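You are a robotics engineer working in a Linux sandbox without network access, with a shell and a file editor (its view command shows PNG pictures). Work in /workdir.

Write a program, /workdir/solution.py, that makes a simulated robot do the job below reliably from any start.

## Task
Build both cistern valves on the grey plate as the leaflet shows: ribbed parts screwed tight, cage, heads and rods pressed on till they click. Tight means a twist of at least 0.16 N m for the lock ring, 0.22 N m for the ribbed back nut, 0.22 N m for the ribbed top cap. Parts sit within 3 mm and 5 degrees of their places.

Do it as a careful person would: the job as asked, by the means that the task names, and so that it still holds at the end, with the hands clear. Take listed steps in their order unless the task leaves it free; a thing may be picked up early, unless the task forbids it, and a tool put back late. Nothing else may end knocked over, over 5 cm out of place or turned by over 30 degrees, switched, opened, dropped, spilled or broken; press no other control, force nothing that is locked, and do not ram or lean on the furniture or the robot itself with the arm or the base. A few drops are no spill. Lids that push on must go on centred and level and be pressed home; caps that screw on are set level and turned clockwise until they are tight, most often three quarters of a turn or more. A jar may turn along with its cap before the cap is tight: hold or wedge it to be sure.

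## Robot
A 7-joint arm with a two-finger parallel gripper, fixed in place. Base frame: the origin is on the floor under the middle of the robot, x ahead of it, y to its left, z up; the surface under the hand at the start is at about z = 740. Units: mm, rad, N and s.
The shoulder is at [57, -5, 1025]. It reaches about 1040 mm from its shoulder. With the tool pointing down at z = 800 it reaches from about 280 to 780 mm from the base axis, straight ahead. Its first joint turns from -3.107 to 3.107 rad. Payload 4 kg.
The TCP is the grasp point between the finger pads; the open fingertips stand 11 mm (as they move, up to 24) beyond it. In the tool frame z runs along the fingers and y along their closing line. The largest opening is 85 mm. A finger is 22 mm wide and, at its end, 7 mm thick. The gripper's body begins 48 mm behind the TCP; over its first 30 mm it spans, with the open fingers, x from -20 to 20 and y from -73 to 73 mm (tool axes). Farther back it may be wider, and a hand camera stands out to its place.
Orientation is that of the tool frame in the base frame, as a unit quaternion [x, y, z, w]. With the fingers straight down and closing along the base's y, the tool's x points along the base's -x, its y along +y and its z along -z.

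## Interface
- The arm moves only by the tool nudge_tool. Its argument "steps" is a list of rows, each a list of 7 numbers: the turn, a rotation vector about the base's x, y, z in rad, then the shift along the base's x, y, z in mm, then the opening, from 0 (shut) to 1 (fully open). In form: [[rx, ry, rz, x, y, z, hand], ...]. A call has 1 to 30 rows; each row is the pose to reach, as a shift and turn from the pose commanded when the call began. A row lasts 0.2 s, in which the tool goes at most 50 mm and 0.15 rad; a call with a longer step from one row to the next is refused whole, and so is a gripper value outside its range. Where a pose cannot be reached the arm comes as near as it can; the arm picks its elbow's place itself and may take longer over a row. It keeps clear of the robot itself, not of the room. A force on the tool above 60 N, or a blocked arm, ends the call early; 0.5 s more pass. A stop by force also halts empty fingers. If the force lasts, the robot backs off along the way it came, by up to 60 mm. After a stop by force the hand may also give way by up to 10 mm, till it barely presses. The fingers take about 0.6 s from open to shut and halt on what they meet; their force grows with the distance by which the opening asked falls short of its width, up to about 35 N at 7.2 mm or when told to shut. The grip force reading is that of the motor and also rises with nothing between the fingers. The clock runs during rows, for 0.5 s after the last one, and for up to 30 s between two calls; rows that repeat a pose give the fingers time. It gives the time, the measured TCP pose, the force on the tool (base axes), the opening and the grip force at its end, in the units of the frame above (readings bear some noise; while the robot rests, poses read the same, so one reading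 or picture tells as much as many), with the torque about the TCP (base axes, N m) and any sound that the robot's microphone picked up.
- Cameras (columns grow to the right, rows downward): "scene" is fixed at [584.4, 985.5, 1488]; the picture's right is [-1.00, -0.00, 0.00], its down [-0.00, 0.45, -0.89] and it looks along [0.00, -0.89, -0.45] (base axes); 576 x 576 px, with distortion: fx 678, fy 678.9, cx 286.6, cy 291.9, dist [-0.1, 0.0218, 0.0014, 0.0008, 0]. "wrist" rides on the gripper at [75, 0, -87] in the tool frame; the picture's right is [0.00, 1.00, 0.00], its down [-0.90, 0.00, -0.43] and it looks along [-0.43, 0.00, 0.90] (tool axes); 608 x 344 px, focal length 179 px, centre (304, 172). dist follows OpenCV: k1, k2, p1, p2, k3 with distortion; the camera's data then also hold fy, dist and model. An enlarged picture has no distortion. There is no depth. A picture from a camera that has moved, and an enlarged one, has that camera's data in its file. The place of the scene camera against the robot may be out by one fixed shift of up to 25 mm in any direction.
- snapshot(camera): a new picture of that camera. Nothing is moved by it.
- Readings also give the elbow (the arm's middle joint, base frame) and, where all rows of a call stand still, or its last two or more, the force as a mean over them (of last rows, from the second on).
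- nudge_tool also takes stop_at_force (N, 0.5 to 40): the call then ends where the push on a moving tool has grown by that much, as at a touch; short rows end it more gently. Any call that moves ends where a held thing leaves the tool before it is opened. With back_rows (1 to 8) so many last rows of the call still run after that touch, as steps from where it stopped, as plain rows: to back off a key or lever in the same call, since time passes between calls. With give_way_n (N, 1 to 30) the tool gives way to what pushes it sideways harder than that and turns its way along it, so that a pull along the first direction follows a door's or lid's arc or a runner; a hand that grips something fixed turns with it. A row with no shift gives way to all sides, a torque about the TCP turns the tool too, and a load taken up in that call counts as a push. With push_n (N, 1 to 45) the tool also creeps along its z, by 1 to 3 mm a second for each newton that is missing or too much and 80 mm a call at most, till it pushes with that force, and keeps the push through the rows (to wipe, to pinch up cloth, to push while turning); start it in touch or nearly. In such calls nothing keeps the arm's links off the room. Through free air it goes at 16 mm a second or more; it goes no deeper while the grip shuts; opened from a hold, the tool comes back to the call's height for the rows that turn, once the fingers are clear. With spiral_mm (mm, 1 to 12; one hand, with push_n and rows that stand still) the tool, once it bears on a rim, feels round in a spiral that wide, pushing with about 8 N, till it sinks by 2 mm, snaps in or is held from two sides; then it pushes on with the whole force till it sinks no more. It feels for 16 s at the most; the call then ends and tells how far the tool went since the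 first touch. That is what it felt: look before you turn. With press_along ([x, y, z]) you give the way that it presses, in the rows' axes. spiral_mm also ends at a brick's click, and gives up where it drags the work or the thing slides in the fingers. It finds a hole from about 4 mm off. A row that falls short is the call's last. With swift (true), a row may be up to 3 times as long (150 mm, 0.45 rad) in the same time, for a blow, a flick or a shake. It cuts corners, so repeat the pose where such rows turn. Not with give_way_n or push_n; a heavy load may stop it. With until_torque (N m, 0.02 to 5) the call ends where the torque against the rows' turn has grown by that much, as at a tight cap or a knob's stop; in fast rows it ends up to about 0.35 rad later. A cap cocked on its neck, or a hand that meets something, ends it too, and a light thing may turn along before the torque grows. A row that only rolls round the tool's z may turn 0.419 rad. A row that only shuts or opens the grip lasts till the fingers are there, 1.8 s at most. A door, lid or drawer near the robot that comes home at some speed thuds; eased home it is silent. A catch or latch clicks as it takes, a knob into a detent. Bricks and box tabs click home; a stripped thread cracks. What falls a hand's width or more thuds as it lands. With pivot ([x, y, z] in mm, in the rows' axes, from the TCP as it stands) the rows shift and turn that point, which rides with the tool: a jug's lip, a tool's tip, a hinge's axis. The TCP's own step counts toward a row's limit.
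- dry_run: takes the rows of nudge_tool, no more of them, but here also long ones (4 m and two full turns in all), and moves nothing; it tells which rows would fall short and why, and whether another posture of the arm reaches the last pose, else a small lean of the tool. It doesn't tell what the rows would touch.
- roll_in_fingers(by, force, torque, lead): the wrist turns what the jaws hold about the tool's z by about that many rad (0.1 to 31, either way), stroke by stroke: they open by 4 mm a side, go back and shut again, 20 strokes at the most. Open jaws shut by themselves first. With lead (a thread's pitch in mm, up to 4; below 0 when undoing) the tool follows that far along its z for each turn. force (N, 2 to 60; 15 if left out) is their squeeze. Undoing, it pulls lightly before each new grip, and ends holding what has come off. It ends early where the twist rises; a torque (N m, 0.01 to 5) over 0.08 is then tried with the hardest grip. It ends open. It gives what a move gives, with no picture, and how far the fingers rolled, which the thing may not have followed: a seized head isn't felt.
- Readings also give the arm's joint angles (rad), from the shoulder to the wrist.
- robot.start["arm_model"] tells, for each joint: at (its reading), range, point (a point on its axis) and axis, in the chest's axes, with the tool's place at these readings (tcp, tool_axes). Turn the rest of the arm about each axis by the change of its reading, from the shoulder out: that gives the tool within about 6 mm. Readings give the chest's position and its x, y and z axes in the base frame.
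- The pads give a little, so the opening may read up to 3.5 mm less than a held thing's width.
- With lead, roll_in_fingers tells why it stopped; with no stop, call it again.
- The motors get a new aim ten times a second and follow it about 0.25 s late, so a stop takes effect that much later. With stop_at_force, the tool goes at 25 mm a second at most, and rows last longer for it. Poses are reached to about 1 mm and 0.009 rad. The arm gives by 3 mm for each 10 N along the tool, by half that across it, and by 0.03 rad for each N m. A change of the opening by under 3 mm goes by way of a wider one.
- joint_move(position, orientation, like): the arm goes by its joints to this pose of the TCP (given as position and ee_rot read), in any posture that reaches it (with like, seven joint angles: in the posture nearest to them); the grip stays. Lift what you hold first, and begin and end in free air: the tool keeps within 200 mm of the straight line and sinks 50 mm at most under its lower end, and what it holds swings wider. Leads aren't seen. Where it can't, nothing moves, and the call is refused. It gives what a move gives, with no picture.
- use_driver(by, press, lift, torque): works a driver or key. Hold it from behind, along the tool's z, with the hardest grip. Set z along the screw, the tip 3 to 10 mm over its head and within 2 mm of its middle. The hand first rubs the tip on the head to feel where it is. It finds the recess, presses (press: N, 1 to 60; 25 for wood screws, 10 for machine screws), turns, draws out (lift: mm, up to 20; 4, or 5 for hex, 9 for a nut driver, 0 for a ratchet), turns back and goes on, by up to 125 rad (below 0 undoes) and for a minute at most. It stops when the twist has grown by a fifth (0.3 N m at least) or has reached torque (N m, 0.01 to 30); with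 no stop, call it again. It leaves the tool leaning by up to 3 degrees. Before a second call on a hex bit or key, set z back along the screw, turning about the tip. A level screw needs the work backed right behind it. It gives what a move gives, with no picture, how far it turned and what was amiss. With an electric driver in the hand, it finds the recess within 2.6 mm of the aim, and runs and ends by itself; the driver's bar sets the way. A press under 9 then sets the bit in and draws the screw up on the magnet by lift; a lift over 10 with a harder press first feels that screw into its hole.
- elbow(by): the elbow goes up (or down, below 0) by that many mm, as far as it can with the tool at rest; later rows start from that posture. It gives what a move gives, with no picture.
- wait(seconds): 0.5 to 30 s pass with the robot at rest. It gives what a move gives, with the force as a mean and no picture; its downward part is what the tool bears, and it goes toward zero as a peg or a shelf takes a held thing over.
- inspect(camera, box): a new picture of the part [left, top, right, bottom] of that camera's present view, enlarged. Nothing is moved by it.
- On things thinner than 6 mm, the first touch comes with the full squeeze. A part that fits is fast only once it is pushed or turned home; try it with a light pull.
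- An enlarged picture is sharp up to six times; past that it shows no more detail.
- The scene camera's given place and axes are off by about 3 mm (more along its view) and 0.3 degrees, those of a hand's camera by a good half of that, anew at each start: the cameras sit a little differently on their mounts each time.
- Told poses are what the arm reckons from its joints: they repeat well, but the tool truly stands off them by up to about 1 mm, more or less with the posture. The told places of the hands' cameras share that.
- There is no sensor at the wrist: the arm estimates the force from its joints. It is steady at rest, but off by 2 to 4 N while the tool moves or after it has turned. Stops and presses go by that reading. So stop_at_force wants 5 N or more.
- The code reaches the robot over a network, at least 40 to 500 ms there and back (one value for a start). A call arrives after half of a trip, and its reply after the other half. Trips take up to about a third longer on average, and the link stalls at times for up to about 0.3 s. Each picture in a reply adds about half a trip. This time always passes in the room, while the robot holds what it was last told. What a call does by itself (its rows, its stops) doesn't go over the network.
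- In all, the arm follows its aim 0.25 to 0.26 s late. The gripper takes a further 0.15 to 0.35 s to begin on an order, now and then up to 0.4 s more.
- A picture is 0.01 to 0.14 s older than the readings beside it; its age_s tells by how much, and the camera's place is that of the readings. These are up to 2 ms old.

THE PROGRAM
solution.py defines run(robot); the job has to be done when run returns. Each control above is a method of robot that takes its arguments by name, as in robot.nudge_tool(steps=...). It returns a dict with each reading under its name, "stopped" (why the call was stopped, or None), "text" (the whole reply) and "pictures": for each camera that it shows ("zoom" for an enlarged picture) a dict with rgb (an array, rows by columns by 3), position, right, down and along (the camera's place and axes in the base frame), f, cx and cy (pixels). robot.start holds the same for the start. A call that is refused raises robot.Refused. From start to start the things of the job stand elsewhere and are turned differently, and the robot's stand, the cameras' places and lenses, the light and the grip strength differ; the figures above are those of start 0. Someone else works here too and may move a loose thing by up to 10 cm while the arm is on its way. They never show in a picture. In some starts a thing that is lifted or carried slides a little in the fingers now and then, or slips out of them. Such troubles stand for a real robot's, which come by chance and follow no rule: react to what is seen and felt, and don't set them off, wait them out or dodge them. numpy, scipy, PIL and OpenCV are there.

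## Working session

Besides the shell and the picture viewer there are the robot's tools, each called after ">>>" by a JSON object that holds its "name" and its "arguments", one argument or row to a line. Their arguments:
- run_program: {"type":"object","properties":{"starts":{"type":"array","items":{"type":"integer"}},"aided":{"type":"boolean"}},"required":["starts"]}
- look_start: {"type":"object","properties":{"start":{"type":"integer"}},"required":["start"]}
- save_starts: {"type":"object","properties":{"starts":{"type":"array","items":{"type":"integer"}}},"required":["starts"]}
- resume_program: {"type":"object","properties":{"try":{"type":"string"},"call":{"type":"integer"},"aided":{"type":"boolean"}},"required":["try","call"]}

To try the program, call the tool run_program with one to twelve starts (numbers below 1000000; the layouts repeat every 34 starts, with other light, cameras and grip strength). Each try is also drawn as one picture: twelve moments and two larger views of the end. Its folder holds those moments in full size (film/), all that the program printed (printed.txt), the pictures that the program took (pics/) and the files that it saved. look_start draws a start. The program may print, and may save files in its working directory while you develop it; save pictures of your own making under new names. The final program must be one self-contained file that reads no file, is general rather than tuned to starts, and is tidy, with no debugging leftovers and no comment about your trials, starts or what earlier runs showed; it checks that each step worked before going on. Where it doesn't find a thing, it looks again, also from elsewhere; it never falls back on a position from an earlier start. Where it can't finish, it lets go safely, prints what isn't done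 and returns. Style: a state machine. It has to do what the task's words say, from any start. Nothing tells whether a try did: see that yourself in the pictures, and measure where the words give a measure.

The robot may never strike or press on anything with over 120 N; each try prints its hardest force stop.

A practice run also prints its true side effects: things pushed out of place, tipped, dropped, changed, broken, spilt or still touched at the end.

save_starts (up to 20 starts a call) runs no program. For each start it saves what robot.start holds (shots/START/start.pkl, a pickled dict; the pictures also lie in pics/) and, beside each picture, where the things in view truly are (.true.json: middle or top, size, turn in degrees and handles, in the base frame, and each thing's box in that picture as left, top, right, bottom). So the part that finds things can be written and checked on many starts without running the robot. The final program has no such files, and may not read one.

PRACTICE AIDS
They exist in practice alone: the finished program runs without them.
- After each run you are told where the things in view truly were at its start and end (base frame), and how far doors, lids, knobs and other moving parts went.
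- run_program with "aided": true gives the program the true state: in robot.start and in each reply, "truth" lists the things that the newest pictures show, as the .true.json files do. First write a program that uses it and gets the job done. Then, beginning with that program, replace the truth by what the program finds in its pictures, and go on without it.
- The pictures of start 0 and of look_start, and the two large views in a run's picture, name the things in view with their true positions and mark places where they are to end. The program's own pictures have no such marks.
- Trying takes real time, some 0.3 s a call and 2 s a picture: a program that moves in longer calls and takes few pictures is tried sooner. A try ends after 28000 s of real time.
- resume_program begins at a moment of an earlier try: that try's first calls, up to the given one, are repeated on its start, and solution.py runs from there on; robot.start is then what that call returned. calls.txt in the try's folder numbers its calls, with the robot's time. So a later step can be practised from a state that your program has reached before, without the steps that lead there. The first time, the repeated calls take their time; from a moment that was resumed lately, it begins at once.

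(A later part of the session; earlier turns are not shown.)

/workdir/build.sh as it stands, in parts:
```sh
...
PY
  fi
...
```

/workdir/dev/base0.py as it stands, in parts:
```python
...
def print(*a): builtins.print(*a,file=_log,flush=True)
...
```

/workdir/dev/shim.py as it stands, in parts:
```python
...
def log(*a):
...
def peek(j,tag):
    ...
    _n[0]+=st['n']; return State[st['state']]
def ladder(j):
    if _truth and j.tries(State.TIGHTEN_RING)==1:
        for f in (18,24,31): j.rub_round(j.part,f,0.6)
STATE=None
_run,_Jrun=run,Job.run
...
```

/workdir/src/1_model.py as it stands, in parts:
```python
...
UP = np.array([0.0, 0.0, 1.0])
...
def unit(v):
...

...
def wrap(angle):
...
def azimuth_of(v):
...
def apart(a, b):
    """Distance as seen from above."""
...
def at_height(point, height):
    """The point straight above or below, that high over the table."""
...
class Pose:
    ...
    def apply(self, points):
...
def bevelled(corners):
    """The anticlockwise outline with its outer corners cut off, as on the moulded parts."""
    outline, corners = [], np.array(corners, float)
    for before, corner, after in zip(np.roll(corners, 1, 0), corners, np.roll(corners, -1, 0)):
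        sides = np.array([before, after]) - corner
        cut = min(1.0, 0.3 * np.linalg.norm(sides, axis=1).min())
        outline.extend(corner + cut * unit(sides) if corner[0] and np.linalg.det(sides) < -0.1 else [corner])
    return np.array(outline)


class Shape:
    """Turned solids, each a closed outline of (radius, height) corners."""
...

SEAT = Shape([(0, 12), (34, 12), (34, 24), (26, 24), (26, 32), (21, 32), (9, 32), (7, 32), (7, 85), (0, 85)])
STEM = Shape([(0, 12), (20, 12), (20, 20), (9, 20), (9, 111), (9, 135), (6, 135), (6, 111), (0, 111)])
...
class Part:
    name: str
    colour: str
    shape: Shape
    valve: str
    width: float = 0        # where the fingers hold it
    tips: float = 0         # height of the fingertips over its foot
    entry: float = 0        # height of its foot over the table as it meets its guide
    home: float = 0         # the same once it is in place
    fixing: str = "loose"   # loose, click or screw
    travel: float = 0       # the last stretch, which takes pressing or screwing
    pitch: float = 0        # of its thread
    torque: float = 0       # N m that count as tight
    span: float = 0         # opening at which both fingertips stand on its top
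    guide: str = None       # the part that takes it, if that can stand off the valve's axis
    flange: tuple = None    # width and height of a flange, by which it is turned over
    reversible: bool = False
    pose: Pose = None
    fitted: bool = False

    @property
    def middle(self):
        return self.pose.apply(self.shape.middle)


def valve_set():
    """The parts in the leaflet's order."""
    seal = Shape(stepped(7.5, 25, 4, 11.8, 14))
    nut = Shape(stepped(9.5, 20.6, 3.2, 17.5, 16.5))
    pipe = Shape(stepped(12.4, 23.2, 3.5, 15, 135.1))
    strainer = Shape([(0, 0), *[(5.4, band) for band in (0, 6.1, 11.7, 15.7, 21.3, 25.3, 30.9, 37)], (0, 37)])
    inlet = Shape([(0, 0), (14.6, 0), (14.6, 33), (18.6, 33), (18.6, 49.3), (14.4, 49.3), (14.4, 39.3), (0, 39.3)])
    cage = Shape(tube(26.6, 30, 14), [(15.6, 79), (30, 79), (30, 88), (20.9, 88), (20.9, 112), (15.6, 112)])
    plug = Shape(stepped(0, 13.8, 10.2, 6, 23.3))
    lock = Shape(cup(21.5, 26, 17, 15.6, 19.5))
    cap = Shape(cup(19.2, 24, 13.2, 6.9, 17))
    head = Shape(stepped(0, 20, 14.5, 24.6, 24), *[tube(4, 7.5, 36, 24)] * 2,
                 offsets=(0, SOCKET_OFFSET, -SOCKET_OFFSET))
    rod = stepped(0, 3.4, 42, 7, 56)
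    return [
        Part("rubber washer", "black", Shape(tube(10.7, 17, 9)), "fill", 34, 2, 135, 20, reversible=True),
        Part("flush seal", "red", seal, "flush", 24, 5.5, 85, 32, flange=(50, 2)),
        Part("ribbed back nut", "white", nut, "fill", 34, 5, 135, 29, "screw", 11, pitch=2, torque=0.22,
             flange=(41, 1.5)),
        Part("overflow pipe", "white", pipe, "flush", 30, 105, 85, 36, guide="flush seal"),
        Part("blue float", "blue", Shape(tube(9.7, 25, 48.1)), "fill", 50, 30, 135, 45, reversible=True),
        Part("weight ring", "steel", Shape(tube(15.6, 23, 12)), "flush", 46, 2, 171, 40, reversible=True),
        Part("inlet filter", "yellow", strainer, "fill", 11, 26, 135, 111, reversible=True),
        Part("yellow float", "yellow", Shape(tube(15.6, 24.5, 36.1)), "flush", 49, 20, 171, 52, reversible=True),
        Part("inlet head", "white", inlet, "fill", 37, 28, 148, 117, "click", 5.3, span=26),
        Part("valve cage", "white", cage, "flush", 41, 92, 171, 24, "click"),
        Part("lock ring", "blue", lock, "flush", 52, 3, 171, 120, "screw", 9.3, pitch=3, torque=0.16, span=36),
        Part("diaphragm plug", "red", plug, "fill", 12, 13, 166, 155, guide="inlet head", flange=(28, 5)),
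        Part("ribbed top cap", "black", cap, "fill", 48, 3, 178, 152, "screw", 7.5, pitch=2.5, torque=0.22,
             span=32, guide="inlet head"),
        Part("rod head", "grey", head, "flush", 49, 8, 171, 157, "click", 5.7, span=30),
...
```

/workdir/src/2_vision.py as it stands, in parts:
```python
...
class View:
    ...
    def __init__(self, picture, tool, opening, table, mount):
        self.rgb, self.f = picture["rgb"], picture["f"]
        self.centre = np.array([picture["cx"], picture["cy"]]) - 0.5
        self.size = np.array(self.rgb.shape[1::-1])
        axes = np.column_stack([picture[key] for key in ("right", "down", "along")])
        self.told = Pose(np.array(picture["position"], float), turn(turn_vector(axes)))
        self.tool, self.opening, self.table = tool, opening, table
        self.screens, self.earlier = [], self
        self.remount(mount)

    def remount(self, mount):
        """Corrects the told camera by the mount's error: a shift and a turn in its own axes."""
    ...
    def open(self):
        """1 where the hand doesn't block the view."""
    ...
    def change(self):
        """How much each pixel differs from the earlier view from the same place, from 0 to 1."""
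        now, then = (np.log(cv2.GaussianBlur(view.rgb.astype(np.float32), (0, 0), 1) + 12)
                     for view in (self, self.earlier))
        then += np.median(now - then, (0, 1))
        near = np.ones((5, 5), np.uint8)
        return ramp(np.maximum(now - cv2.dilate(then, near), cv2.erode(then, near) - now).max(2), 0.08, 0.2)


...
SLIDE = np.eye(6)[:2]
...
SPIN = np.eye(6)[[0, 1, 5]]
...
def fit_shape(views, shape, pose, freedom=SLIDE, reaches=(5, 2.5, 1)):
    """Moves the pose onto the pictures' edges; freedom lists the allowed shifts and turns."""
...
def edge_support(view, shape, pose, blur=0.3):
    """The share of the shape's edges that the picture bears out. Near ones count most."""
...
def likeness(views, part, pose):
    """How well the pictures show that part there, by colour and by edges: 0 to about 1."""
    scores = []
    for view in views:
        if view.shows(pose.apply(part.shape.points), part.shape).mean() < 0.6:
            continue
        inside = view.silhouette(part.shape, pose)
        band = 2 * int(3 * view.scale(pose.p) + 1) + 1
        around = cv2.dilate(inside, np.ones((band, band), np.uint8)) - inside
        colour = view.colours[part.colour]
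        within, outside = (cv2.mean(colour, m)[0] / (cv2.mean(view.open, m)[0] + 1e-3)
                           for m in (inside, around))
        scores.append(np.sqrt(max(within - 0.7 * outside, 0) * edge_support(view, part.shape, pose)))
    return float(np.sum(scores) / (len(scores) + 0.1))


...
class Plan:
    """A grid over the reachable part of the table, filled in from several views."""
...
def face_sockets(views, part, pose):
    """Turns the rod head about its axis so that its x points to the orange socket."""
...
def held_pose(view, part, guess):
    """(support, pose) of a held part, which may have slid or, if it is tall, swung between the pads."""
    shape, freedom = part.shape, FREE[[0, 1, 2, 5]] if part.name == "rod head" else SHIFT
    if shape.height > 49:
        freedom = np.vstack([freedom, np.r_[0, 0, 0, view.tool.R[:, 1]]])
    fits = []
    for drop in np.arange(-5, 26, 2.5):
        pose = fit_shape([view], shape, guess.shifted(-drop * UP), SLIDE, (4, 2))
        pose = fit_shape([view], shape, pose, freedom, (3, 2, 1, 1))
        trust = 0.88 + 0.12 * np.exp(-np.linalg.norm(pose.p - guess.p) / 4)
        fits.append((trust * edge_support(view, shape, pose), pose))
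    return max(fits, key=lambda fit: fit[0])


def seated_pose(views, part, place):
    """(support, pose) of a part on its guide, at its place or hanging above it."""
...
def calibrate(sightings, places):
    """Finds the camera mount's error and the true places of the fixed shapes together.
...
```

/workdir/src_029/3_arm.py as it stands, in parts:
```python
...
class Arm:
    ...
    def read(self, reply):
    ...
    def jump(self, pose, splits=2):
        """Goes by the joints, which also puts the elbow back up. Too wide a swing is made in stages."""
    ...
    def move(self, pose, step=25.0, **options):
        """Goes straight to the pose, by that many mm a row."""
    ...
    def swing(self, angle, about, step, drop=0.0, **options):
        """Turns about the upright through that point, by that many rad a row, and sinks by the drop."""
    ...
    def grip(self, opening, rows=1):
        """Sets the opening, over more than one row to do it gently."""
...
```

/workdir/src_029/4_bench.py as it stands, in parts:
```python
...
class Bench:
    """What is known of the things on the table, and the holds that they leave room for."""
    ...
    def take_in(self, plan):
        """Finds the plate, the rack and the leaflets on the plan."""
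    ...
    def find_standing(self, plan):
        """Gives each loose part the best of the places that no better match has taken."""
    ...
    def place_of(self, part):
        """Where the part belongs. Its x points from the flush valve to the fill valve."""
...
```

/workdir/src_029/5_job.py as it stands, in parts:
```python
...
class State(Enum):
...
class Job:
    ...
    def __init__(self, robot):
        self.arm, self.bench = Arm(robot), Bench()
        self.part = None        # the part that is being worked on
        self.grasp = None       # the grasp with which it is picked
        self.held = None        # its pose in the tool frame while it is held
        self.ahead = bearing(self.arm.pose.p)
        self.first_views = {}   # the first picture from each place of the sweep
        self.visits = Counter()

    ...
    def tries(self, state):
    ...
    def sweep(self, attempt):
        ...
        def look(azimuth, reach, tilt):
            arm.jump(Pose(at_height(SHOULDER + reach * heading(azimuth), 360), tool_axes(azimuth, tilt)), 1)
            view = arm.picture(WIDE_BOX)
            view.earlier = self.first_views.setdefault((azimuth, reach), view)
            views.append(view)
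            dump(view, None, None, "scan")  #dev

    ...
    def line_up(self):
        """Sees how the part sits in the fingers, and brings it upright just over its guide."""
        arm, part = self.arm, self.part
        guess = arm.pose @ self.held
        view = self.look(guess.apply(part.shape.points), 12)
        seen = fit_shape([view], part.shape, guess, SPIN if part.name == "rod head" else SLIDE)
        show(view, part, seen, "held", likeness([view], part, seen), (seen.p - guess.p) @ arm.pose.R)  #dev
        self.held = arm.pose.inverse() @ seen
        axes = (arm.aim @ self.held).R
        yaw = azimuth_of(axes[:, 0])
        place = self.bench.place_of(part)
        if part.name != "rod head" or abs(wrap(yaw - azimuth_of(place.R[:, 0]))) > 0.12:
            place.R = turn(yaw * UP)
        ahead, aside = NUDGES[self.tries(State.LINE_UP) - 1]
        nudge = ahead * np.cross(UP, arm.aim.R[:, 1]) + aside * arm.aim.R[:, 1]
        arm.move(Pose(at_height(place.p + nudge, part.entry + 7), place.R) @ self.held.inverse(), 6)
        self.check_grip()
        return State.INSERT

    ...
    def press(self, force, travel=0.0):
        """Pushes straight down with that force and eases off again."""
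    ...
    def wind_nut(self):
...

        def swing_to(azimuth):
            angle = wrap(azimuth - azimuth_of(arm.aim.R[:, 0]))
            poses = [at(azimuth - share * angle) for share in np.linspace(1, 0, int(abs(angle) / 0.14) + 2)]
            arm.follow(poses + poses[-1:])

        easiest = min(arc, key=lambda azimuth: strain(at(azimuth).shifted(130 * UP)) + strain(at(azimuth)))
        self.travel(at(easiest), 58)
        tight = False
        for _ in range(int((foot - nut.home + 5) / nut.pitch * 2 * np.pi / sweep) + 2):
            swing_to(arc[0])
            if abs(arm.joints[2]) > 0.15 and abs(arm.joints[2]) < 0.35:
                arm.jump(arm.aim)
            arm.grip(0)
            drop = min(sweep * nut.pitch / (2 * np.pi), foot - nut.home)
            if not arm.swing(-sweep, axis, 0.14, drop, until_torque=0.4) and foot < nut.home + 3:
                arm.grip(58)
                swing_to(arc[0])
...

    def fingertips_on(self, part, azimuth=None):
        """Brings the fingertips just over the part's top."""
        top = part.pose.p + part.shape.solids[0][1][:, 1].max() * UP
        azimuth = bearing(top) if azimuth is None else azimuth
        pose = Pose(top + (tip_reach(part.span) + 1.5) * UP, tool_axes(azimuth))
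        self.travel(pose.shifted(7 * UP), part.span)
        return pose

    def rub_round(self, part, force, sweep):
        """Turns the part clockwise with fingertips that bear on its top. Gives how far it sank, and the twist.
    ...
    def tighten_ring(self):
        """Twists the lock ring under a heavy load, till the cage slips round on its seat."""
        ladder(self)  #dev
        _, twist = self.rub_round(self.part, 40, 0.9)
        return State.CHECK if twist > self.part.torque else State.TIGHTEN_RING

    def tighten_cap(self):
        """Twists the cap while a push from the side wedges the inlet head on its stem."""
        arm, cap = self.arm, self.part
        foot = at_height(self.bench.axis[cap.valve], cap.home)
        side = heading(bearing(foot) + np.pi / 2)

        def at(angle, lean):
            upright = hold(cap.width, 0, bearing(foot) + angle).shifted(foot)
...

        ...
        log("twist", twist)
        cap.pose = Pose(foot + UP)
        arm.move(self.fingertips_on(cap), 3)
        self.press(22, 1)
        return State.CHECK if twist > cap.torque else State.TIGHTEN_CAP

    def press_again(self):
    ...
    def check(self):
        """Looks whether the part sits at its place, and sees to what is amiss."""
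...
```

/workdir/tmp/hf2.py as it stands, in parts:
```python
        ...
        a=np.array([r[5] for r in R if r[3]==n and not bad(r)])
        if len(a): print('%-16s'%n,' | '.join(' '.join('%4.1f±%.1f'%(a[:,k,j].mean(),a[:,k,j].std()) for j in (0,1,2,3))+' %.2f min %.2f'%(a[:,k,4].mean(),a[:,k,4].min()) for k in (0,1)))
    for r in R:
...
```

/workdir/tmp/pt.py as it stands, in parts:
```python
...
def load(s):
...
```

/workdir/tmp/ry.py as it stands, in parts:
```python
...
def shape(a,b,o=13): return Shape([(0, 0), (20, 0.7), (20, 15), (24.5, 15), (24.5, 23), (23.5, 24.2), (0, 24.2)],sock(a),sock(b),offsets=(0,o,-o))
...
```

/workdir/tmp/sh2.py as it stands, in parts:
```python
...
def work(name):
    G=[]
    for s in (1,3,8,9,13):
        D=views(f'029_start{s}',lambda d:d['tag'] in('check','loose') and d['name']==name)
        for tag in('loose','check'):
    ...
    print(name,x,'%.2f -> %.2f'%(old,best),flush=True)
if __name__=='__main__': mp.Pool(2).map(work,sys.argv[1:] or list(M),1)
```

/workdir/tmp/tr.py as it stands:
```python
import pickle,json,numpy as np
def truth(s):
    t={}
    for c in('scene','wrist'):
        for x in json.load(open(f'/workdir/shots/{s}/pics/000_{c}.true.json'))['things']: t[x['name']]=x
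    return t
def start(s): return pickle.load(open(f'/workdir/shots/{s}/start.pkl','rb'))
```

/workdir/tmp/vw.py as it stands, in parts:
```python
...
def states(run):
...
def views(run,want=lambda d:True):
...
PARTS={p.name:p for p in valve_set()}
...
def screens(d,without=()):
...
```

View /workdir/tmp/m.png

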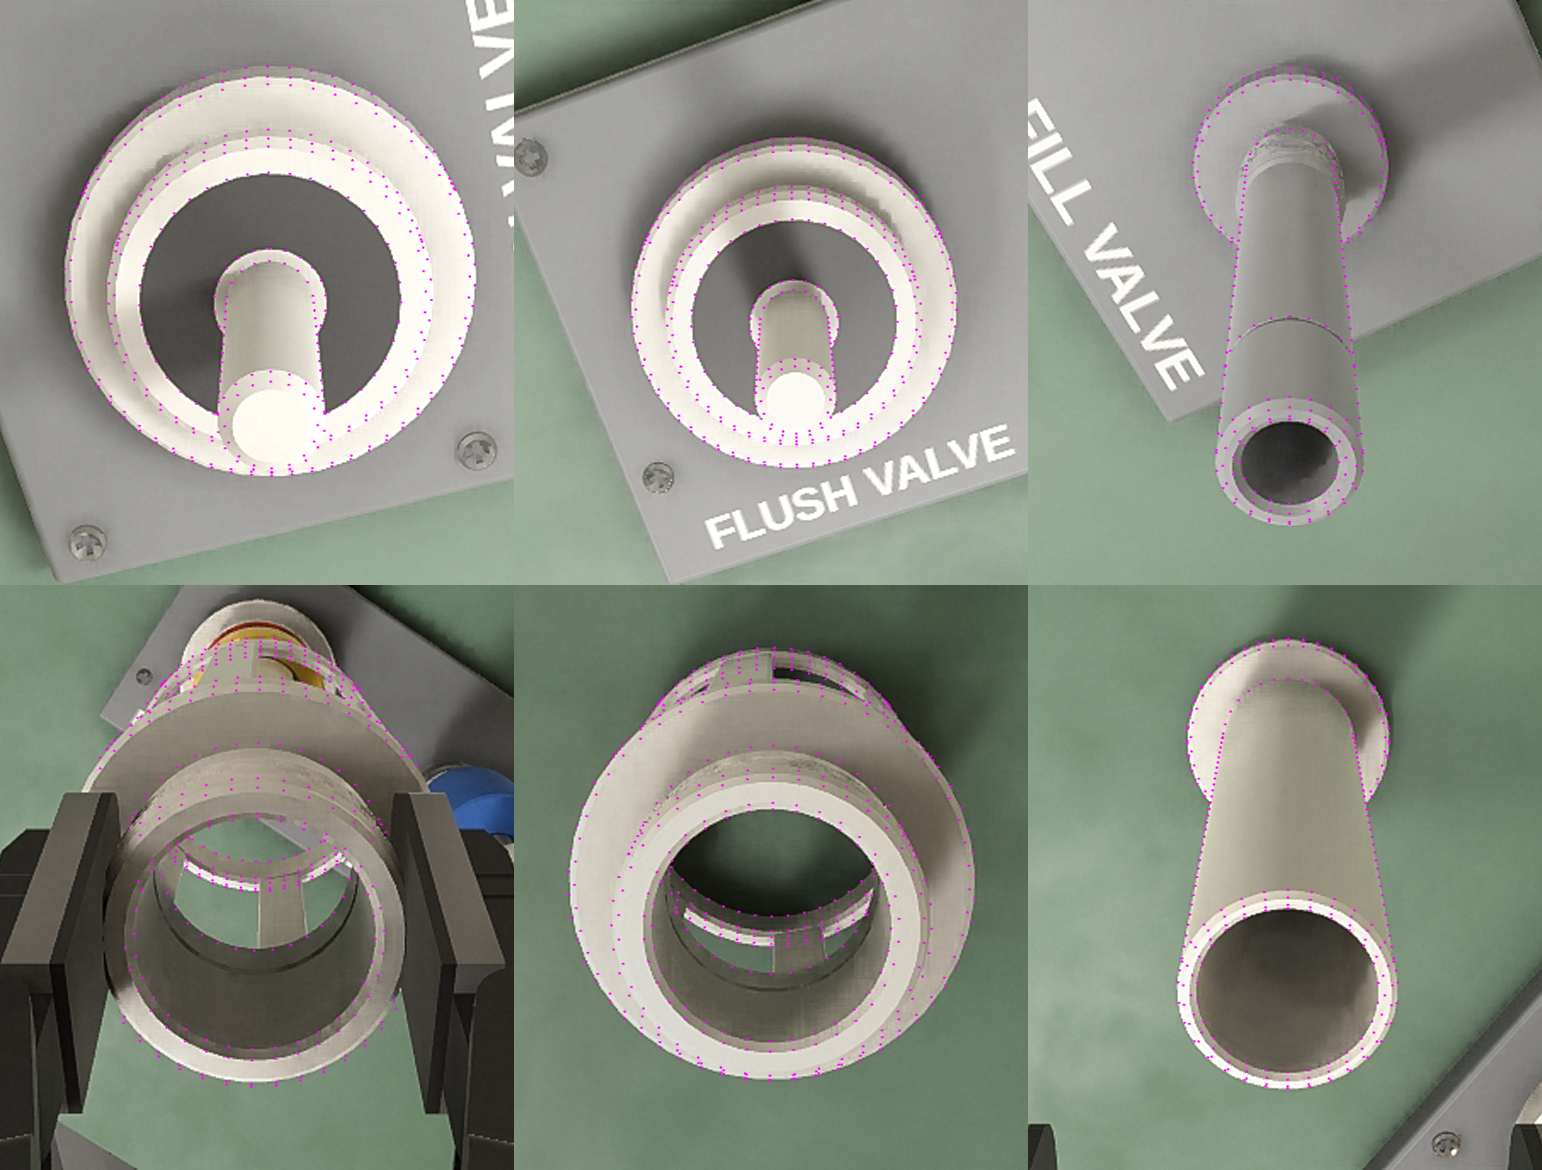

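```bash
cd /workdir && python3 - <<'E'
p='src/1_model.py'; s=open(p).read()
s=s.replace('''        outline.extend(corner + cut * unit(sides) if corner[0] and np.linalg.det(sides) < -0.1 else [corner])
''','''        square = corner[0] > 0 and np.linalg.det(unit(sides)) < -0.9
        outline.extend(corner + cut * unit(sides) if square else [corner])
''').replace("with its outer corners cut off","with its square outer corners cut off")
s=s.replace("SEAT = Shape([(0, 12), (34, 12), (34, 24), (26, 24), (26, 32), (21, 32), (9, 32), (7, 32), (7, 85), (0, 85)])","SEAT = Shape([(0, 12), (34, 12), (34, 24), (26, 24), (26, 32), (21, 32), (9, 32), (7, 32), (7, 83), (5, 85), (0, 85)])")
s=s.replace("(20.9, 88), (20.9, 112)","(20.2, 88), (20.2, 112.2)").replace("(15.6, 112)])","(15.6, 112.2)])")
open(p,'w').write(s)
E
cd tmp; cat > reg.py <<'E'
from vw import *
import multiprocessing as mp, vw
what=sys.argv[1].split(','); runs=sys.argv[2:] or [f'029_start{s}' for s in (1,2,3,7,8,9,10,11,13,18)]
def one(run):
    out=[]; st=states(run)[0]
    if 'scan' in what:
        t=time.time(); D=views(run,lambda d:d['tag']=='scan' and d['n']<40); T=D[-1]['truth']; L=[]; vw.log=lambda *a:L.append(a)
        for d in D: d['view'].remount(np.zeros(6))
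        b=Bench(); pl=Plan([d['view'] for d in D]); b.take_in(pl); b.find_standing(pl)
        lo=min((a[3],a[1]) for a in L if a[0]=='found')
        print(run,'bad',[p.name for p in b.parts if p.pose is None or apart(p.pose.p,T[p.name]['centre'])>6],'axis off %.1f'%apart(b.axis['flush'],states(run)[-1]['axis']['flush']),'lowest %.2f %s'%lo,'rack',b.rack and np.round(b.rack,1),'%.0fs'%(time.time()-t),flush=True)
    if 'cal' in what:
        D=views(run,lambda d:d['tag']=='cal')[-8:]; S=[(d['view'],(SEAT,STEM)[d['name']=='stem'],int(d['name']=='stem')) for d in D]
        m,P=calibrate(S,[D[0]['axis']['flush'],D[0]['axis']['fill']])
        print(run,'dmount',(m-st['mount'])[:3],np.degrees(m-st['mount'])[3:],'daxis',(P-[st['axis']['flush'],st['axis']['fill']])[:,:2].ravel(),'%.2f'%apart(*P),'%.2f'%np.mean([edge_support(v,s,Pose(P[i])) for v,s,i in S]),flush=True)
    if 'loose' in what:
        for d in views(run,lambda d:d['tag']=='loose'):
            v,part=d.pop('view'),PARTS[d['name']]; v.screens=screens(d); c=d['truth'][d['name']]['centre']; P0=Pose(*d['parts'][d['name']][0])
            P=face_sockets([v],part,fit_shape([v],part.shape,P0,SLIDE,(8,4,2,1)))
            out.append(('loose' if apart(P0.p,c)<9 else 'gone',d['name'],[*(P.apply(part.shape.middle)-c)@v.tool.R,likeness([v],part,P)]))
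    if 'check' in what:
        D=views(run,lambda d:d['tag']=='check')
        for a,b in zip(D[::2],D[1::2]):
            vs=[a.pop('view'),b.pop('view')]; part=PARTS[a['name']]
            for v in vs: v.screens=screens(a)
            B=Bench(); B.axis=a['axis']; B.plate=Pose(*states(run)[-1]['plate'])
            for p in B.parts: p.pose=a['parts'][p.name][0] and Pose(*a['parts'][p.name][0])
            s,P=seated_pose(vs,part,B.place_of(part))
            out.append(('check',a['name'],[*(P.apply(part.shape.middle)-a['truth'][a['name']]['centre']),s]))
    return out
if __name__=='__main__':
    R=sum(mp.Pool(2).map(one,runs,1),[])
    for n in PARTS:
        txt=''
        for tag in('loose','check','gone'):
            a=np.array([r[2] for r in R if r[:2]==(tag,n)])
            if len(a): txt+=f' | {tag} '+' '.join('%4.1f±%.1f'%(a[:,j].mean(),a[:,j].std()) for j in range(3))+' %.2f min %.2f'%(a[:,3].mean(),a[:,3].min())
        if txt: print('%-16s'%n,txt)
E
OMP_NUM_THREADS=1 timeout 578 python3 reg.py scan,cal
```

```text
029_start1 bad [] axis off 4.8 lowest 0.39 rod head rack [615.  358.5 762.    2.   30.8  68.9   0.8] 12s
029_start1 dmount [ 0.03 -0.2   0.18] [-0.01 -0.01 -0.  ] daxis [0.01 0.   0.01 0.  ] 105.04 0.54
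029_start2 bad [] axis off 5.6 lowest 0.35 inlet filter rack [ 392.2 -510.8  762.     2.    68.9   29.7    0.8] 15s
029_start2 dmount [ 0.02 -0.11  0.42] [ 0.01 -0.   -0.  ] daxis [-0.03  0.04 -0.01  0.  ] 105.05 0.42
029_start3 bad [] axis off 3.1 lowest 0.41 inlet filter rack [ 429.8 -473.2  762.     2.    68.9   29.7    0.8] 13s
029_start3 dmount [ 0.01 -0.14  0.35] [ 0. -0. -0.] daxis [-0.    0.01  0.   -0.01] 105.05 0.61
029_start7 bad [] axis off 1.4 lowest 0.45 orange push rod rack [ 428.3 -542.2  762.     2.    67.9   30.8    0.8] 14s
029_start7 dmount [ 0.01 -0.16  0.3 ] [-0. -0.  0.] daxis [-0.01 -0.01 -0.01 -0.03] 105.13 0.58
029_start8 bad [] axis off 1.3 lowest 0.38 inlet filter rack [ 431.3 -471.8  762.     2.    68.9   29.7    0.8] 14s
029_start8 dmount [-0.02 -0.16  0.35] [0.   0.01 0.  ] daxis [ 0.01  0.01  0.01 -0.  ] 105.12 0.48
029_start9 bad [] axis off 3.7 lowest 0.46 inlet filter rack [ 498.8 -474.8  762.     2.    70.    30.8    0.8] 11s
029_start9 dmount [ 0.02 -0.17  0.29] [-0.   -0.01 -0.  ] daxis [ 0.01  0.01  0.02 -0.01] 105.02 0.49
029_start11 bad [] axis off 2.2 lowest 0.42 inlet filter rack [ 392.3 -648.8  762.     2.    68.9   29.7    0.8] 11s
029_start11 dmount [ 0.02 -0.11  0.38] [ 0.01 -0.   -0.  ] daxis [-0.01 -0.   -0.   -0.01] 105.18 0.51
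029_start10 bad ['orange push rod'] axis off 2.4 lowest 0.42 inlet filter rack [ 303.9 -529.5  762.     2.    68.9   32.8    0.3] 15s
029_start10 dmount [ 0.01 -0.25  0.32] [-0.02 -0.   -0.  ] daxis [ 0.01  0.01  0.03 -0.01] 105.07 0.46
029_start13 bad [] axis off 2.6 lowest 0.38 inlet filter rack [754.5 150.  762.    2.   28.6  71.1   0.8] 13s
029_start13 dmount [-0.01 -0.18  0.29] [-0.01  0.    0.  ] daxis [ 0.    0.01 -0.   -0.01] 104.95 0.57
029_start18 bad [] axis off 1.9 lowest 0.46 inlet filter rack [756.  217.5 762.    2.   28.6  68.9   0.8] 12s
029_start18 dmount [ 0.02 -0.17  0.26] [-0.01 -0.   -0.  ] daxis [0.02 0.01 0.03 0.03] 104.91 0.51
```

```bash
cd /workdir/tmp; OMP_NUM_THREADS=1 timeout 578 python3 reg.py loose,check
```

```text
(no output)
```

```bash
cd /workdir/tmp; OMP_NUM_THREADS=1 timeout 578 python3 hf2.py
```

```text
rubber washer    -0.1±0.6  0.3±0.5  0.4±0.4 -0.0±0.1 0.66 min 0.54 | -0.1±0.6  0.3±0.5  0.4±0.4 -0.0±0.1 0.64 min 0.54
flush seal       -0.1±0.6  0.1±0.5  0.4±0.2 -0.1±0.1 0.57 min 0.36 | -0.1±0.6  0.1±0.5  0.4±0.2 -0.1±0.1 0.53 min 0.34
ribbed back nut  -0.2±0.6  0.1±0.5  0.0±0.3  0.0±0.2 0.42 min 0.39 | -0.2±0.6  0.1±0.5  0.0±0.3  0.0±0.2 0.39 min 0.35
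overflow pipe     0.0±0.5  0.1±0.3  0.4±0.4  0.0±0.1 0.55 min 0.40 |  0.0±0.5  0.1±0.3  0.4±0.4  0.0±0.1 0.50 min 0.36
blue float       -0.1±0.5  0.4±0.5  0.0±0.2  0.0±0.1 0.64 min 0.58 | -0.5±0.7  0.4±0.5 -0.4±0.4 -0.7±1.2 0.43 min 0.31
weight ring      -0.2±0.4  0.1±0.5  0.3±0.3 -0.0±0.1 0.73 min 0.67 | -0.2±0.4  0.1±0.5  0.3±0.3 -0.0±0.1 0.68 min 0.63
inlet filter      0.3±0.3  0.1±0.4  0.7±0.6  0.0±0.1 0.63 min 0.53 |  0.3±0.3  0.1±0.4  0.7±0.6  0.0±0.1 0.58 min 0.49
yellow float      0.0±0.6  0.2±0.4  0.2±0.3  0.1±0.2 0.66 min 0.61 |  0.0±0.6  0.2±0.4  0.2±0.3  0.1±0.2 0.60 min 0.55
inlet head       -0.3±0.4  0.2±0.5  0.1±0.3 -0.0±0.1 0.54 min 0.49 | -0.3±0.4  0.2±0.5  0.1±0.3 -0.0±0.1 0.49 min 0.45
valve cage       -0.3±0.4  0.1±0.4 -0.0±0.2 -0.0±0.1 0.45 min 0.37 | -0.3±0.4  0.1±0.4 -0.0±0.2 -0.0±0.1 0.41 min 0.33
lock ring         0.3±0.8  0.3±0.6  0.5±0.6  0.0±0.1 0.52 min 0.38 |  0.3±0.8  0.3±0.6  0.5±0.6  0.0±0.1 0.48 min 0.36
diaphragm plug   -0.6±0.5  0.1±0.4 -0.6±0.3  0.0±0.1 0.59 min 0.48 | -0.6±0.5  0.1±0.4 -0.6±0.3  0.0±0.1 0.55 min 0.45
ribbed top cap   -0.1±0.6  0.3±0.6 -0.1±0.5  0.0±0.2 0.63 min 0.53 | -0.1±0.6  0.3±0.6 -0.1±0.5  0.0±0.2 0.59 min 0.48
rod head         -0.4±0.5 -0.3±0.5 -0.1±0.3 -0.0±0.2 0.54 min 0.46 | -0.4±0.5 -0.3±0.5 -0.1±0.3 -0.0±0.2 0.50 min 0.42
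green push rod    0.1±0.5  0.1±0.4  0.5±0.5 -0.0±0.2 0.60 min 0.46 |  0.1±0.5  0.1±0.4  0.5±0.5 -0.0±0.2 0.56 min 0.42
orange push rod  -0.0±0.6  0.5±0.4  0.4±0.5 -0.2±0.2 0.58 min 0.50 | -0.0±0.6  0.5±0.4  0.4±0.5 -0.2±0.2 0.53 min 0.45
326 1 [0.49 1.03 0.9  0.37 0.5 ]
332 1 [-0.16  1.51  0.39 -0.67  0.51]
338 2 [ 0.24  0.72 -0.13 -1.89  0.49]
345 4 [ 0.21  0.34  0.49 -4.13  0.48]
351 4 [-0.27  0.74  1.09 -3.99  0.46]
357 5 [ 0.13  0.71  0.66 -5.11  0.52]
363 5 [ 0.34  1.55  0.91 -5.47  0.49]
369 7 [-0.03  1.57  0.71 -7.43  0.47]
0.8386872627831607
```

```bash
cd /workdir; cd tmp; python3 - <<'E'
from tr import truth
for s in (1,2,3,7,10,13): t=truth(s)['rod stand']; print(s,{k:t[k] for k in t if k not in('box','name')})
E
time OMP_NUM_THREADS=1 timeout 400 python3 reg.py loose,check 029_start9 029_start11
```

```text
rubber washer     | loose -0.2±0.2  0.3±0.2 -0.5±0.0 0.69 min 0.66 | check -0.7±0.3 -0.2±0.0  0.5±0.0 0.48 min 0.45
flush seal        | loose -0.6±0.6  0.4±0.3  0.0±0.0 0.72 min 0.72 | check -0.2±0.2 -0.4±0.0  0.0±0.0 0.53 min 0.52
ribbed back nut   | loose -0.4±0.1  0.4±0.1 -0.3±0.1 0.56 min 0.55 | check  0.2±0.1 -0.1±0.1  0.2±0.0 0.52 min 0.48
overflow pipe     | loose -0.3±0.1  0.5±0.3 -0.6±0.1 0.52 min 0.44 | check -0.2±0.1  0.1±0.2 -0.5±0.0 0.54 min 0.52
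blue float        | loose -0.3±0.1  0.4±0.1 -0.0±0.0 0.68 min 0.66 | check -0.1±0.1 -0.0±0.2  0.0±0.0 0.53 min 0.50
weight ring       | loose -0.8±0.3  0.4±0.5  0.0±0.0 0.62 min 0.58 | check -0.1±0.1 -0.0±0.5  0.0±0.0 0.53 min 0.49
inlet filter      | loose -0.3±0.2  0.2±0.4 -0.5±0.0 0.60 min 0.58 | check -0.5±0.1  0.3±0.0  0.5±0.0 0.50 min 0.49
yellow float      | loose -0.1±0.2  0.2±0.4 -0.1±0.0 0.74 min 0.71 | check -0.3±0.5 -0.1±0.1  0.0±0.0 0.53 min 0.51
inlet head        | loose -0.6±0.2  0.2±0.1 -0.6±0.0 0.58 min 0.53 | check -0.5±0.5  0.1±0.1 -0.4±0.0 0.45 min 0.41
valve cage        | loose -0.4±0.4 -0.1±0.3 -0.2±0.1 0.50 min 0.44 | check -0.7±0.1  0.1±0.0  0.1±0.0 0.34 min 0.29
lock ring         | loose  0.2±0.2 -0.1±0.3 -0.8±0.0 0.66 min 0.63 | check -0.6±0.2 -0.1±0.3 -0.5±0.4 0.45 min 0.43
diaphragm plug    | loose  0.1±0.7  0.6±0.1 -0.7±0.0 0.73 min 0.72 | check -0.2±0.5  0.1±0.2 -0.4±0.0 0.51 min 0.49
ribbed top cap    | loose -0.5±0.3  0.5±0.1 -0.5±0.0 0.53 min 0.40 | check -0.3±0.5 -0.1±0.3  0.5±0.0 0.35 min 0.33
rod head          | loose -0.4±0.1  0.4±0.3 -0.0±0.0 0.59 min 0.47 | check -0.3±0.4 -0.1±0.3  0.0±0.0 0.40 min 0.36
green push rod    | loose -0.2±0.2  0.0±0.1 -0.1±0.1 0.65 min 0.59 | check -0.3±0.2  0.1±0.1  0.0±0.0 0.49 min 0.48
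orange push rod   | loose -0.0±0.1  0.3±0.5 -0.0±0.0 0.57 min 0.51 | check -0.5±0.3 -0.2±0.2  0.0±0.0 0.48 min 0.42
Traceback (most recent call last):
  File "<stdin>", line 2, in <module>
KeyError: 'rod stand'

real	0m20.399s
user	0m37.124s
sys	0m1.473s
```

```bash
cd /workdir/tmp; time OMP_NUM_THREADS=1 timeout 400 python3 reg.py loose,check 029_start{1,2,3,7,8,10,13,18} | sed -e 's/  */ /g'; echo rc $?; python3 - <<'E'
import json,glob
f=glob.glob('/workdir/shots/10/pics/*scene.true.json')[0]; d=json.load(open(f)); d=d if isinstance(d,list) else d.get('things',d)
print([x['name'] for x in d])
E
```

```text
rc 0
['flush seal', 'overflow pipe', 'weight ring', 'yellow float', 'rubber washer', 'blue float', 'inlet filter', 'diaphragm plug', 'valve cage', 'lock ring', 'rod head', 'green push rod', 'orange push rod', 'ribbed back nut', 'inlet head', 'ribbed top cap']
real	6m40.104s
user	0m0.264s
sys	0m0.035s
```

```bash
cd /workdir/tmp; cat > dbg.py <<'E'
import sys,faulthandler,resource
sys.argv=['x','loose,check']+sys.argv[1:]
from reg import *
for r in runs:
    faulthandler.dump_traceback_later(45,exit=True); t=time.time(); one(r); print(r,round(time.time()-t),resource.getrusage(0).ru_maxrss//1000,flush=True)
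E
(OMP_NUM_THREADS=1 python3 dbg.py 029_start{1,2,3,7} & OMP_NUM_THREADS=1 python3 dbg.py 029_start{8,10,13,18}; wait) 2>&1 | tail -30
```

```text
029_start1 20 953
029_start8 21 1176
029_start10 18 1176
029_start2 21 1396
029_start3 18 1464
029_start13 26 1614
Timeout (0:00:45)!
Thread 0x00007f52f252a780 (most recent call first):
  File "<string>", line 157 in edges
  File "<string>", line 110 in probe
  File "<string>", line 186 in fit_shape
  File "<string>", line 393 in seated_pose
  File "/workdir/tmp/reg.py", line 28 in one
  File "/workdir/tmp/dbg.py", line 5 in <module>
Timeout (0:00:45)!
Thread 0x00007f7270736780 (most recent call first):
  File "<string>", line 88 in apply
  File "<string>", line 212 in colour_support
  File "<string>", line 394 in seated_pose
  File "/workdir/tmp/reg.py", line 28 in one
  File "/workdir/tmp/dbg.py", line 5 in <module>
```

```bash
cd /workdir && python3 - <<'E'
def edit(p,*pairs):
    s=open(p).read()
    for a,b in pairs:
        assert s.count(a)==1,(p,a,s.count(a)); s=s.replace(a,b)
    open(p,'w').write(s)
open('tmp/ed.py','w').write('''def edit(p,*pairs):
    s=open(p).read()
    for a,b in pairs:
        assert s.count(a)==1,(p,a,s.count(a)); s=s.replace(a,b)
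    open(p,'w').write(s)
def between(p,a,b,new):
    s=open(p).read(); i=s.index(a); j=s.index(b,i); open(p,'w').write(s[:i]+new+s[j:])
M,V,A,B,J=['/workdir/src/'+n+'.py' for n in ('1_model','2_vision','3_arm','4_bench','5_job')]; S='/workdir/dev/shim.py'
''')
exec(open('tmp/ed.py').read())
edit(V,("self.screens, self.earlier = [], self","self.screens, self.earlier = [], self.rgb"),
('''        now, then = (np.log(cv2.GaussianBlur(view.rgb.astype(np.float32), (0, 0), 1) + 12)
                     for view in (self, self.earlier))''','''        now, then = (np.log(cv2.GaussianBlur(rgb.astype(np.float32), (0, 0), 1) + 12)
                     for rgb in (self.rgb, self.earlier))'''),
("differs from the earlier view from","differs from the earlier picture from"),
("        scores.append(np.sqrt(max(within - 0.7 * outside, 0) * edge_support(view, part.shape, pose)))",
"        match = max(min(within / part.coloured, 1) - 0.7 * outside, 0)\n        scores.append(np.sqrt(match * edge_support(view, part.shape, pose)))"),
('''    """(support, pose) of a held part, which''','''    """The pose of a held part, which'''),
('''        fits.append((trust * edge_support(view, shape, pose), pose))
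    return max(fits, key=lambda fit: fit[0])''','''        fits.append((trust * edge_support(view, shape, pose), pose))
    return max(fits, key=lambda fit: fit[0])[1]'''))
edit(M,("    reversible: bool = False\n","    coloured: float = 1     # the share of its skin that has its colour\n    reversible: bool = False\n"),
("135, 111, reversible=True","135, 111, coloured=0.7, reversible=True"))
edit(J,("self.first_views = {}   # the first picture from each place of the sweep","self.pictures = {}      # the first picture from each place of the sweep"),
("self.first_views.setdefault((azimuth, reach), view)","self.pictures.setdefault((azimuth, reach), view.rgb)"),
('''        seen = fit_shape([view], part.shape, guess, SPIN if part.name == "rod head" else SLIDE)
''','''        seen = held_pose(view, part, guess)
'''),
('''        ladder(self)  #dev
        _, twist = self.rub_round(self.part, 40, 0.9)''','''        _, twist = self.rub_round(self.part, 33, 0.9)'''))
between(J,"        tight = False\n","    def fingertips_on",'''        refusals = 0
        for _ in range(int((foot - nut.home + 4) / nut.pitch * 2 * np.pi / sweep) + 6):
            swing_to(arc[0])
            if 0.15 < abs(arm.joints[2]) < 0.35:
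                arm.jump(arm.aim)
            arm.grip(0)
            if refusals == 3:
                arm.swing(-min(sweep, 0.7), axis, 0.05)
                break
            drop = min(sweep * nut.pitch / (2 * np.pi), foot - nut.home)
            free = arm.swing(-sweep, axis, 0.14, drop, until_torque=nut.torque + (0.18 if drop > 0 else 0.09))
            turned = wrap(arc[0] - azimuth_of(arm.aim.R[:, 0]))
            refusals += not free and turned < 0.8 and foot < nut.home + 1
            foot = max(foot - turned * nut.pitch / (2 * np.pi), nut.home)
            arm.grip(58)
            log("stroke", turned, foot, refusals)
            if foot < nut.home + .1: peek(self, "wound")  #dev
        arm.grip(58)
        swing_to(easiest)
        peek(self, "wound")  #dev
        nut.pose = Pose(at_height(axis, foot))
        return State.CHECK if refusals == 3 else State.WIND_NUT

''')
between(S,"def ladder","STATE=None","")
E
grep -n "refusals" src/5_job.py | head -3; sed -n '/def tighten_cap/,/def press_again/p' src/5_job.py >/dev/null; tmp/L 029_start13 570 612 210 | cut -c1-210 | grep -v wait
```

```text
423:        refusals = 0
429:            if refusals == 3:
435:            refusals += not free and turned < 0.8 and foot < nut.home + 1
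570   > nudge {n:21,last:[0,0,2.38,0,0,0,0.38]} [532.8,243.5,941.8] F [-0.7,-1.1,0.3] T [0.15,-0.11,0.0] w 31.90 0.10 q3,6,7 [-0.05,1.18,-0.02] t 1662.50  
570 rub 12 4.75 foot 152.33 sunk 0.90 twist 0
571 rubbed ribbed top cap REL 56.00 base -111.00 117.00 TRUE d [-1.4 -0.5  0.9] foot 152 yaw -55 tilt 1
571 == TIGHTEN_CAP ribbed top cap 1 clicks 2 real 2440
572   > nudge {n:2,last:[0,0,0,0,0,31.91,0.38]} [532.8,243.4,973.7] F [-0.1,-1.9,-0.2] T [0.35,0,-0.29] w 31.90 0.10 q3,6,7 [-0.05,1.27,-0.02] t 1665.00  
573   > joint {} [533.1,244.1,973.7] F [-1.8,-2.6,-0.5] T [0.27,-0.28,-0.09] w 31.90 0.00 q3,6,7 [-0.01,1.27,0.4] t 1667.50  
574   > nudge {n:1,last:[0,0,0,0,0,0,0.75]} [533.1,244.1,973.6] F [-1.55,-1.95,-0.61] T [0.16,-0.2,-0.13] w 64.00 0.10 q3,6,7 [-0.01,1.27,0.4] t 1669.30  
575   > nudge {saf:14,n:4,last:[0,0,0,0,0,-60,0.75]} [533.3,244.1,913.4] F [2.1,0.1,4.5] T [-0.09,0.46,-0.03] w 64.00 0.10 q3,6,7 [-0.02,1.11,0.39] t 1673.00  
576   > nudge {n:1,last:[0,0,0,0,0,0,0.0]} [533.7,244.0,914.1] F [1.93,1.43,4.37] T [-0.44,0.36,-0.16] w 46.40 42.00 q3,6,7 [-0.02,1.11,0.39] t 1675.50  
577   > nudge {push_n:27,n:29,last:[-0.12,-0.14,-0.8,-2.75,5.33,-0.54,0.0]} [531.9,250.8,914.2] F [15.5,-22.3,3.6] T [0.48,0.03,0.36] w 46.80 41.80 q3,6,7 [0.26,1.11,-0.48] t 1682.40  
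581 wedged ribbed top cap REL 32.00 base -132.00 115.00 TRUE d [ 0.6 -5.5 -0.1] foot 148 yaw -100 tilt 8
582   > nudge {push_n:1,n:12,last:[0.16,0.08,0,2.75,-5.33,0.54,0.0]} [535.5,243.1,914.7] F [4.45,-0.87,3.26] T [-0.16,-0.05,-0.11] w 46.80 41.50 q3,6,7 [0.18,1.11,-0.31] t 1691.50  
583   > nudge {n:1,last:[0,0,0,0,0,0,0.77]} [533.5,244.0,913.3] F [2.13,0.88,1.84] T [-0.25,0.17,-0.04] w 66.00 0.10 q3,6,7 [0.17,1.11,-0.31] t 1693.40  
586 twist 0.22
587   > nudge {n:3,last:[0,0,0,0,0,45.0,0.77]} [533.6,244.2,958.4] F [0,1.2,1.9] T [-0.08,-0.1,-0.13] w 66.00 0.00 q3,6,7 [0.18,1.23,-0.32] t 1700.00  
588   > joint {} [533.6,244.3,958.8] F [0.2,0.1,1.6] T [-0.05,0.05,-0.01] w 66.00 0.00 q3,6,7 [0.01,1.23,0.01] t 1702.30  
589   > nudge {n:1,last:[0,0,0,0,0,0,0.38]} [533.6,244.3,958.7] F [0.65,-0.72,1.09] T [0.07,0.2,-0.05] w 31.90 0.00 q3,6,7 [0.02,1.23,0.01] t 1704.20  
590   > nudge {saf:14,n:2,last:[0,0,0,0,0,-16.24,0.38]} [533.5,244.4,942.3] F [-1.2,2.2,-0.4] T [-0.13,-0.11,-0.17] w 31.90 0.00 q3,6,7 [0.01,1.18,0.01] t 1706.20  
591   > nudge {n:4,last:[0,0,0,0,0,-7.0,0.38]} [533.9,244.3,935.1] F [-1.0,0.6,2.7] T [-0.02,-0.13,0.03] w 31.90 0.10 q3,6,7 [0.01,1.16,0.01] t 1708.10  
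592   > nudge {push_n:22,n:14,last:[0,0,0,0,0,-1.0,0.38]} [530.2,243.4,932.2] F [3.07,4.41,21.91] T [-0.11,0.2,-0.1] w 32.40 2.30 q3,6,7 [0.01,1.12,0.01] t 1711.90  
593   > nudge {push_n:1,n:12,last:[0,0,0,0,0,0,0.38]} [532.2,243.4,932.3] F [-0.57,1.46,4.12] T [-0.03,0.14,-0.03] w 31.90 0.00 q3,6,7 [0.01,1.16,0.01] t 1715.50  
593 == TIGHTEN_CAP ribbed top cap 2 clicks 2 real 2500
594   > nudge {n:2,last:[0,0,0,0,0,41.38,0.38]} [532.5,243.2,974.2] F [0.4,1.0,0.8] T [0.05,-0.03,-0.13] w 31.90 0.00 q3,6,7 [0.01,1.27,0.01] t 1717.00  
595   > joint {} [533.7,243.8,973.7] F [-1.4,-0.1,-1.6] T [0.01,-0.16,-0.01] w 31.90 0.10 q3,6,7 [-0.02,1.27,0.39] t 1719.40  
596   > nudge {n:1,last:[0,0,0,0,0,0,0.75]} [533.6,243.9,973.7] F [-1.37,-0.74,-0.47] T [0.19,-0.13,-0.03] w 64.00 0.00 q3,6,7 [-0.02,1.27,0.39] t 1721.00  
597   > nudge {saf:14,n:4,last:[0,0,0,0,0,-60,0.75]} [533.5,243.8,913.5] F [0.7,0.1,1.6] T [-0.09,0.03,0.08] w 64.00 0.00 q3,6,7 [-0.02,1.11,0.39] t 1724.80  
598   > nudge {n:1,last:[0,0,0,0,0,0,0.0]} [533.8,243.8,913.9] F [1.28,1.22,1.34] T [-0.12,0.11,-0.03] w 48.00 41.40 q3,6,7 [-0.02,1.11,0.39] t 1727.20  
599   > nudge {push_n:27,n:29,last:[-0.12,-0.14,-0.8,-2.75,5.33,-0.54,0.0]} [534.9,251.4,914.3] F [25.5,-19.8,0.3] T [-0.26,0.58,0.63] w 47.20 37.50 q3,6,7 [0.26,1.13,-0.48] t 1734.10  
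603 wedged ribbed top cap REL 31.00 base -160.00 115.00 TRUE d [ 3.5 -4.1 -0.4] foot 149 yaw -129 tilt 9
604   > nudge {push_n:1,n:12,last:[0.16,0.08,0,2.75,-5.33,0.54,0.0]} [537.2,242.8,914.9] F [7.87,2.0,-0.65] T [-0.65,-0.1,0.03] w 47.20 37.70 q3,6,7 [0.17,1.11,-0.32] t 1743.50  
605   > nudge {n:1,last:[0,0,0,0,0,0,0.77]} [537.3,242.8,914.8] F [1.48,3.04,1.79] T [-0.32,0.13,0.05] w 66.00 0.00 q3,6,7 [0.17,1.11,-0.32] t 1745.60  
608 twist 0.50
609   > nudge {n:3,last:[0,0,0,0,0,45.0,0.77]} [533.3,244.1,958.2] F [0.5,1.7,0.3] T [-0.23,-0.08,-0.09] w 66.00 0.10 q3,6,7 [0.17,1.23,-0.32] t 1752.20  
610   > joint {} [533.2,243.5,958.5] F [2.4,1.9,1.2] T [-0.21,0.31,-0.08] w 66.00 0.00 q3,6,7 [-0.01,1.23,-0.01] t 1754.40  
611   > nudge {n:1,last:[0,0,0,0,0,0,0.38]} [533.1,243.8,958.7] F [1.92,1.8,1.24] T [-0.25,0.24,-0.03] w 31.90 0.20 q3,6,7 [-0.01,1.23,-0.01] t 1756.40  
612   > nudge {saf:14,n:2,last:[0,0,0,0,0,-16.24,0.38]} [533.3,243.6,942.1] F [-0.1,0.2,0.0] T [0.17,0.02,0.06] w 31.90 0.20 q3,6,7 [-0.01,1.19,-0.01] t 1758.30  
```

```bash
cd /workdir && python3 - <<'E'
exec(open('tmp/ed.py').read())
edit(J,('''        cap.pose = Pose(foot + UP)
        arm.move(self.fingertips_on(cap), 3)
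        self.press(22, 1)
        return State.CHECK if twist > cap.torque else State.TIGHTEN_CAP
''','''        peek(self, "eased")  #dev
        cap.pose = Pose(foot + UP)
        self.rub_round(cap, 15, 4.75)       # seats the head again and levels it
        return State.CHECK if twist > cap.torque and self.tries(State.TIGHTEN_CAP) > 1 else State.TIGHTEN_CAP
'''))
E
cat > dev/e19.py <<'E'
def setup(j,state):
    for k in range(5):
        j.visits[State.TIGHTEN_CAP,j.part]+=1; j.tighten_cap()
        log('HEAD',_truth['inlet head'],_truth['ribbed top cap']['centre'],j.bench.axis['fill'])
    j.check()
    return State.DONE
E
./build.sh dev dev/e19.py 029_start3 645
```

```text
(no output)
```

>>> {"name": "resume_program", "arguments": {
  "try": "029_start3",
  "call": 645,
  "aided": true
}}

```text
start 3: the program ran to its end; ended at 1916 s after 144 calls; force stops 0; side effects: none; picture: runs/030_start3/film.png
truly, at the start (base frame, mm): flush seal middle [735.0, -250.0, 747.0], turned 143.0 degrees; overflow pipe middle [718.0, -104.0, 807.0], turned -121.0 degrees; weight ring middle [405.0, -111.0, 746.0], turned 91.0 degrees; yellow float middle [541.0, -14.0, 758.0], turned 1.0 degrees; rubber washer middle [460.0, -177.0, 744.0], turned 167.0 degrees; blue float middle [492.0, -91.0, 764.0], turned 52.0 degrees; inlet filter middle [358.0, -217.0, 758.0], turned -105.0 degrees; diaphragm plug middle [307.0, -180.0, 751.0], turned 71.0 degrees; valve cage middle [824.0, -57.0, 796.0], turned 126.0 degrees; lock ring middle [699.0, 104.0, 749.0], turned 22.0 degrees; rod head middle [853.0, 64.0, 758.0], turned -70.0 degrees; green push rod middle [649.0, -243.0, 768.0], turned -92.0 degrees; orange push rod middle [407.0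, -337.0, 768.0], turned -62.0 degrees; ribbed back nut middle [310.0, -285.0, 748.0], turned -89.0 degrees; inlet head middle [373.0, -417.0, 764.0], turned -3.0 degrees; ribbed top cap middle [238.0, -602.0, 748.0], turned -151.0 degrees
truly, at the end (base frame, mm): flush seal middle [601.0, -177.0, 779.0], turned -1.0 degrees; overflow pipe middle [601.0, -177.0, 843.0], turned -142.0 degrees; weight ring middle [601.0, -178.0, 786.0], turned 74.0 degrees; yellow float middle [601.0, -178.0, 810.0], turned -34.0 degrees; rubber washer middle [527.0, -251.0, 764.0], turned -150.0 degrees; blue float middle [527.0, -252.0, 809.0], turned 38.0 degrees; diaphragm plug middle [526.0, -251.0, 906.0], turned -144.0 degrees; valve cage middle [601.0, -177.0, 820.0], turned 147.0 degrees; lock ring middle [601.0, -177.0, 870.0], turned 20.0 degrees; rod head middle [853.0, 64.0, 758.0], turned -70.0 degrees; green push rod middle [649.0, -243.0, 768.0], turned -92.0 degrees; orange push rod middle [407.0, -337.0, 768.0], turned -62.0 degrees; ribbed back nut middle [527.0, -251.0, 777.0], turned -86.0 degrees; inlet head middle [527.0, -251.0, 882.0], turned 163.0 degrees; ribbed top cap middle [526.0, -251.0, 900.0], turned 10.0 degrees; rod stand middle [431.0, -474.0, 750.0], turned -135.0 degrees
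Both valves are built.
```

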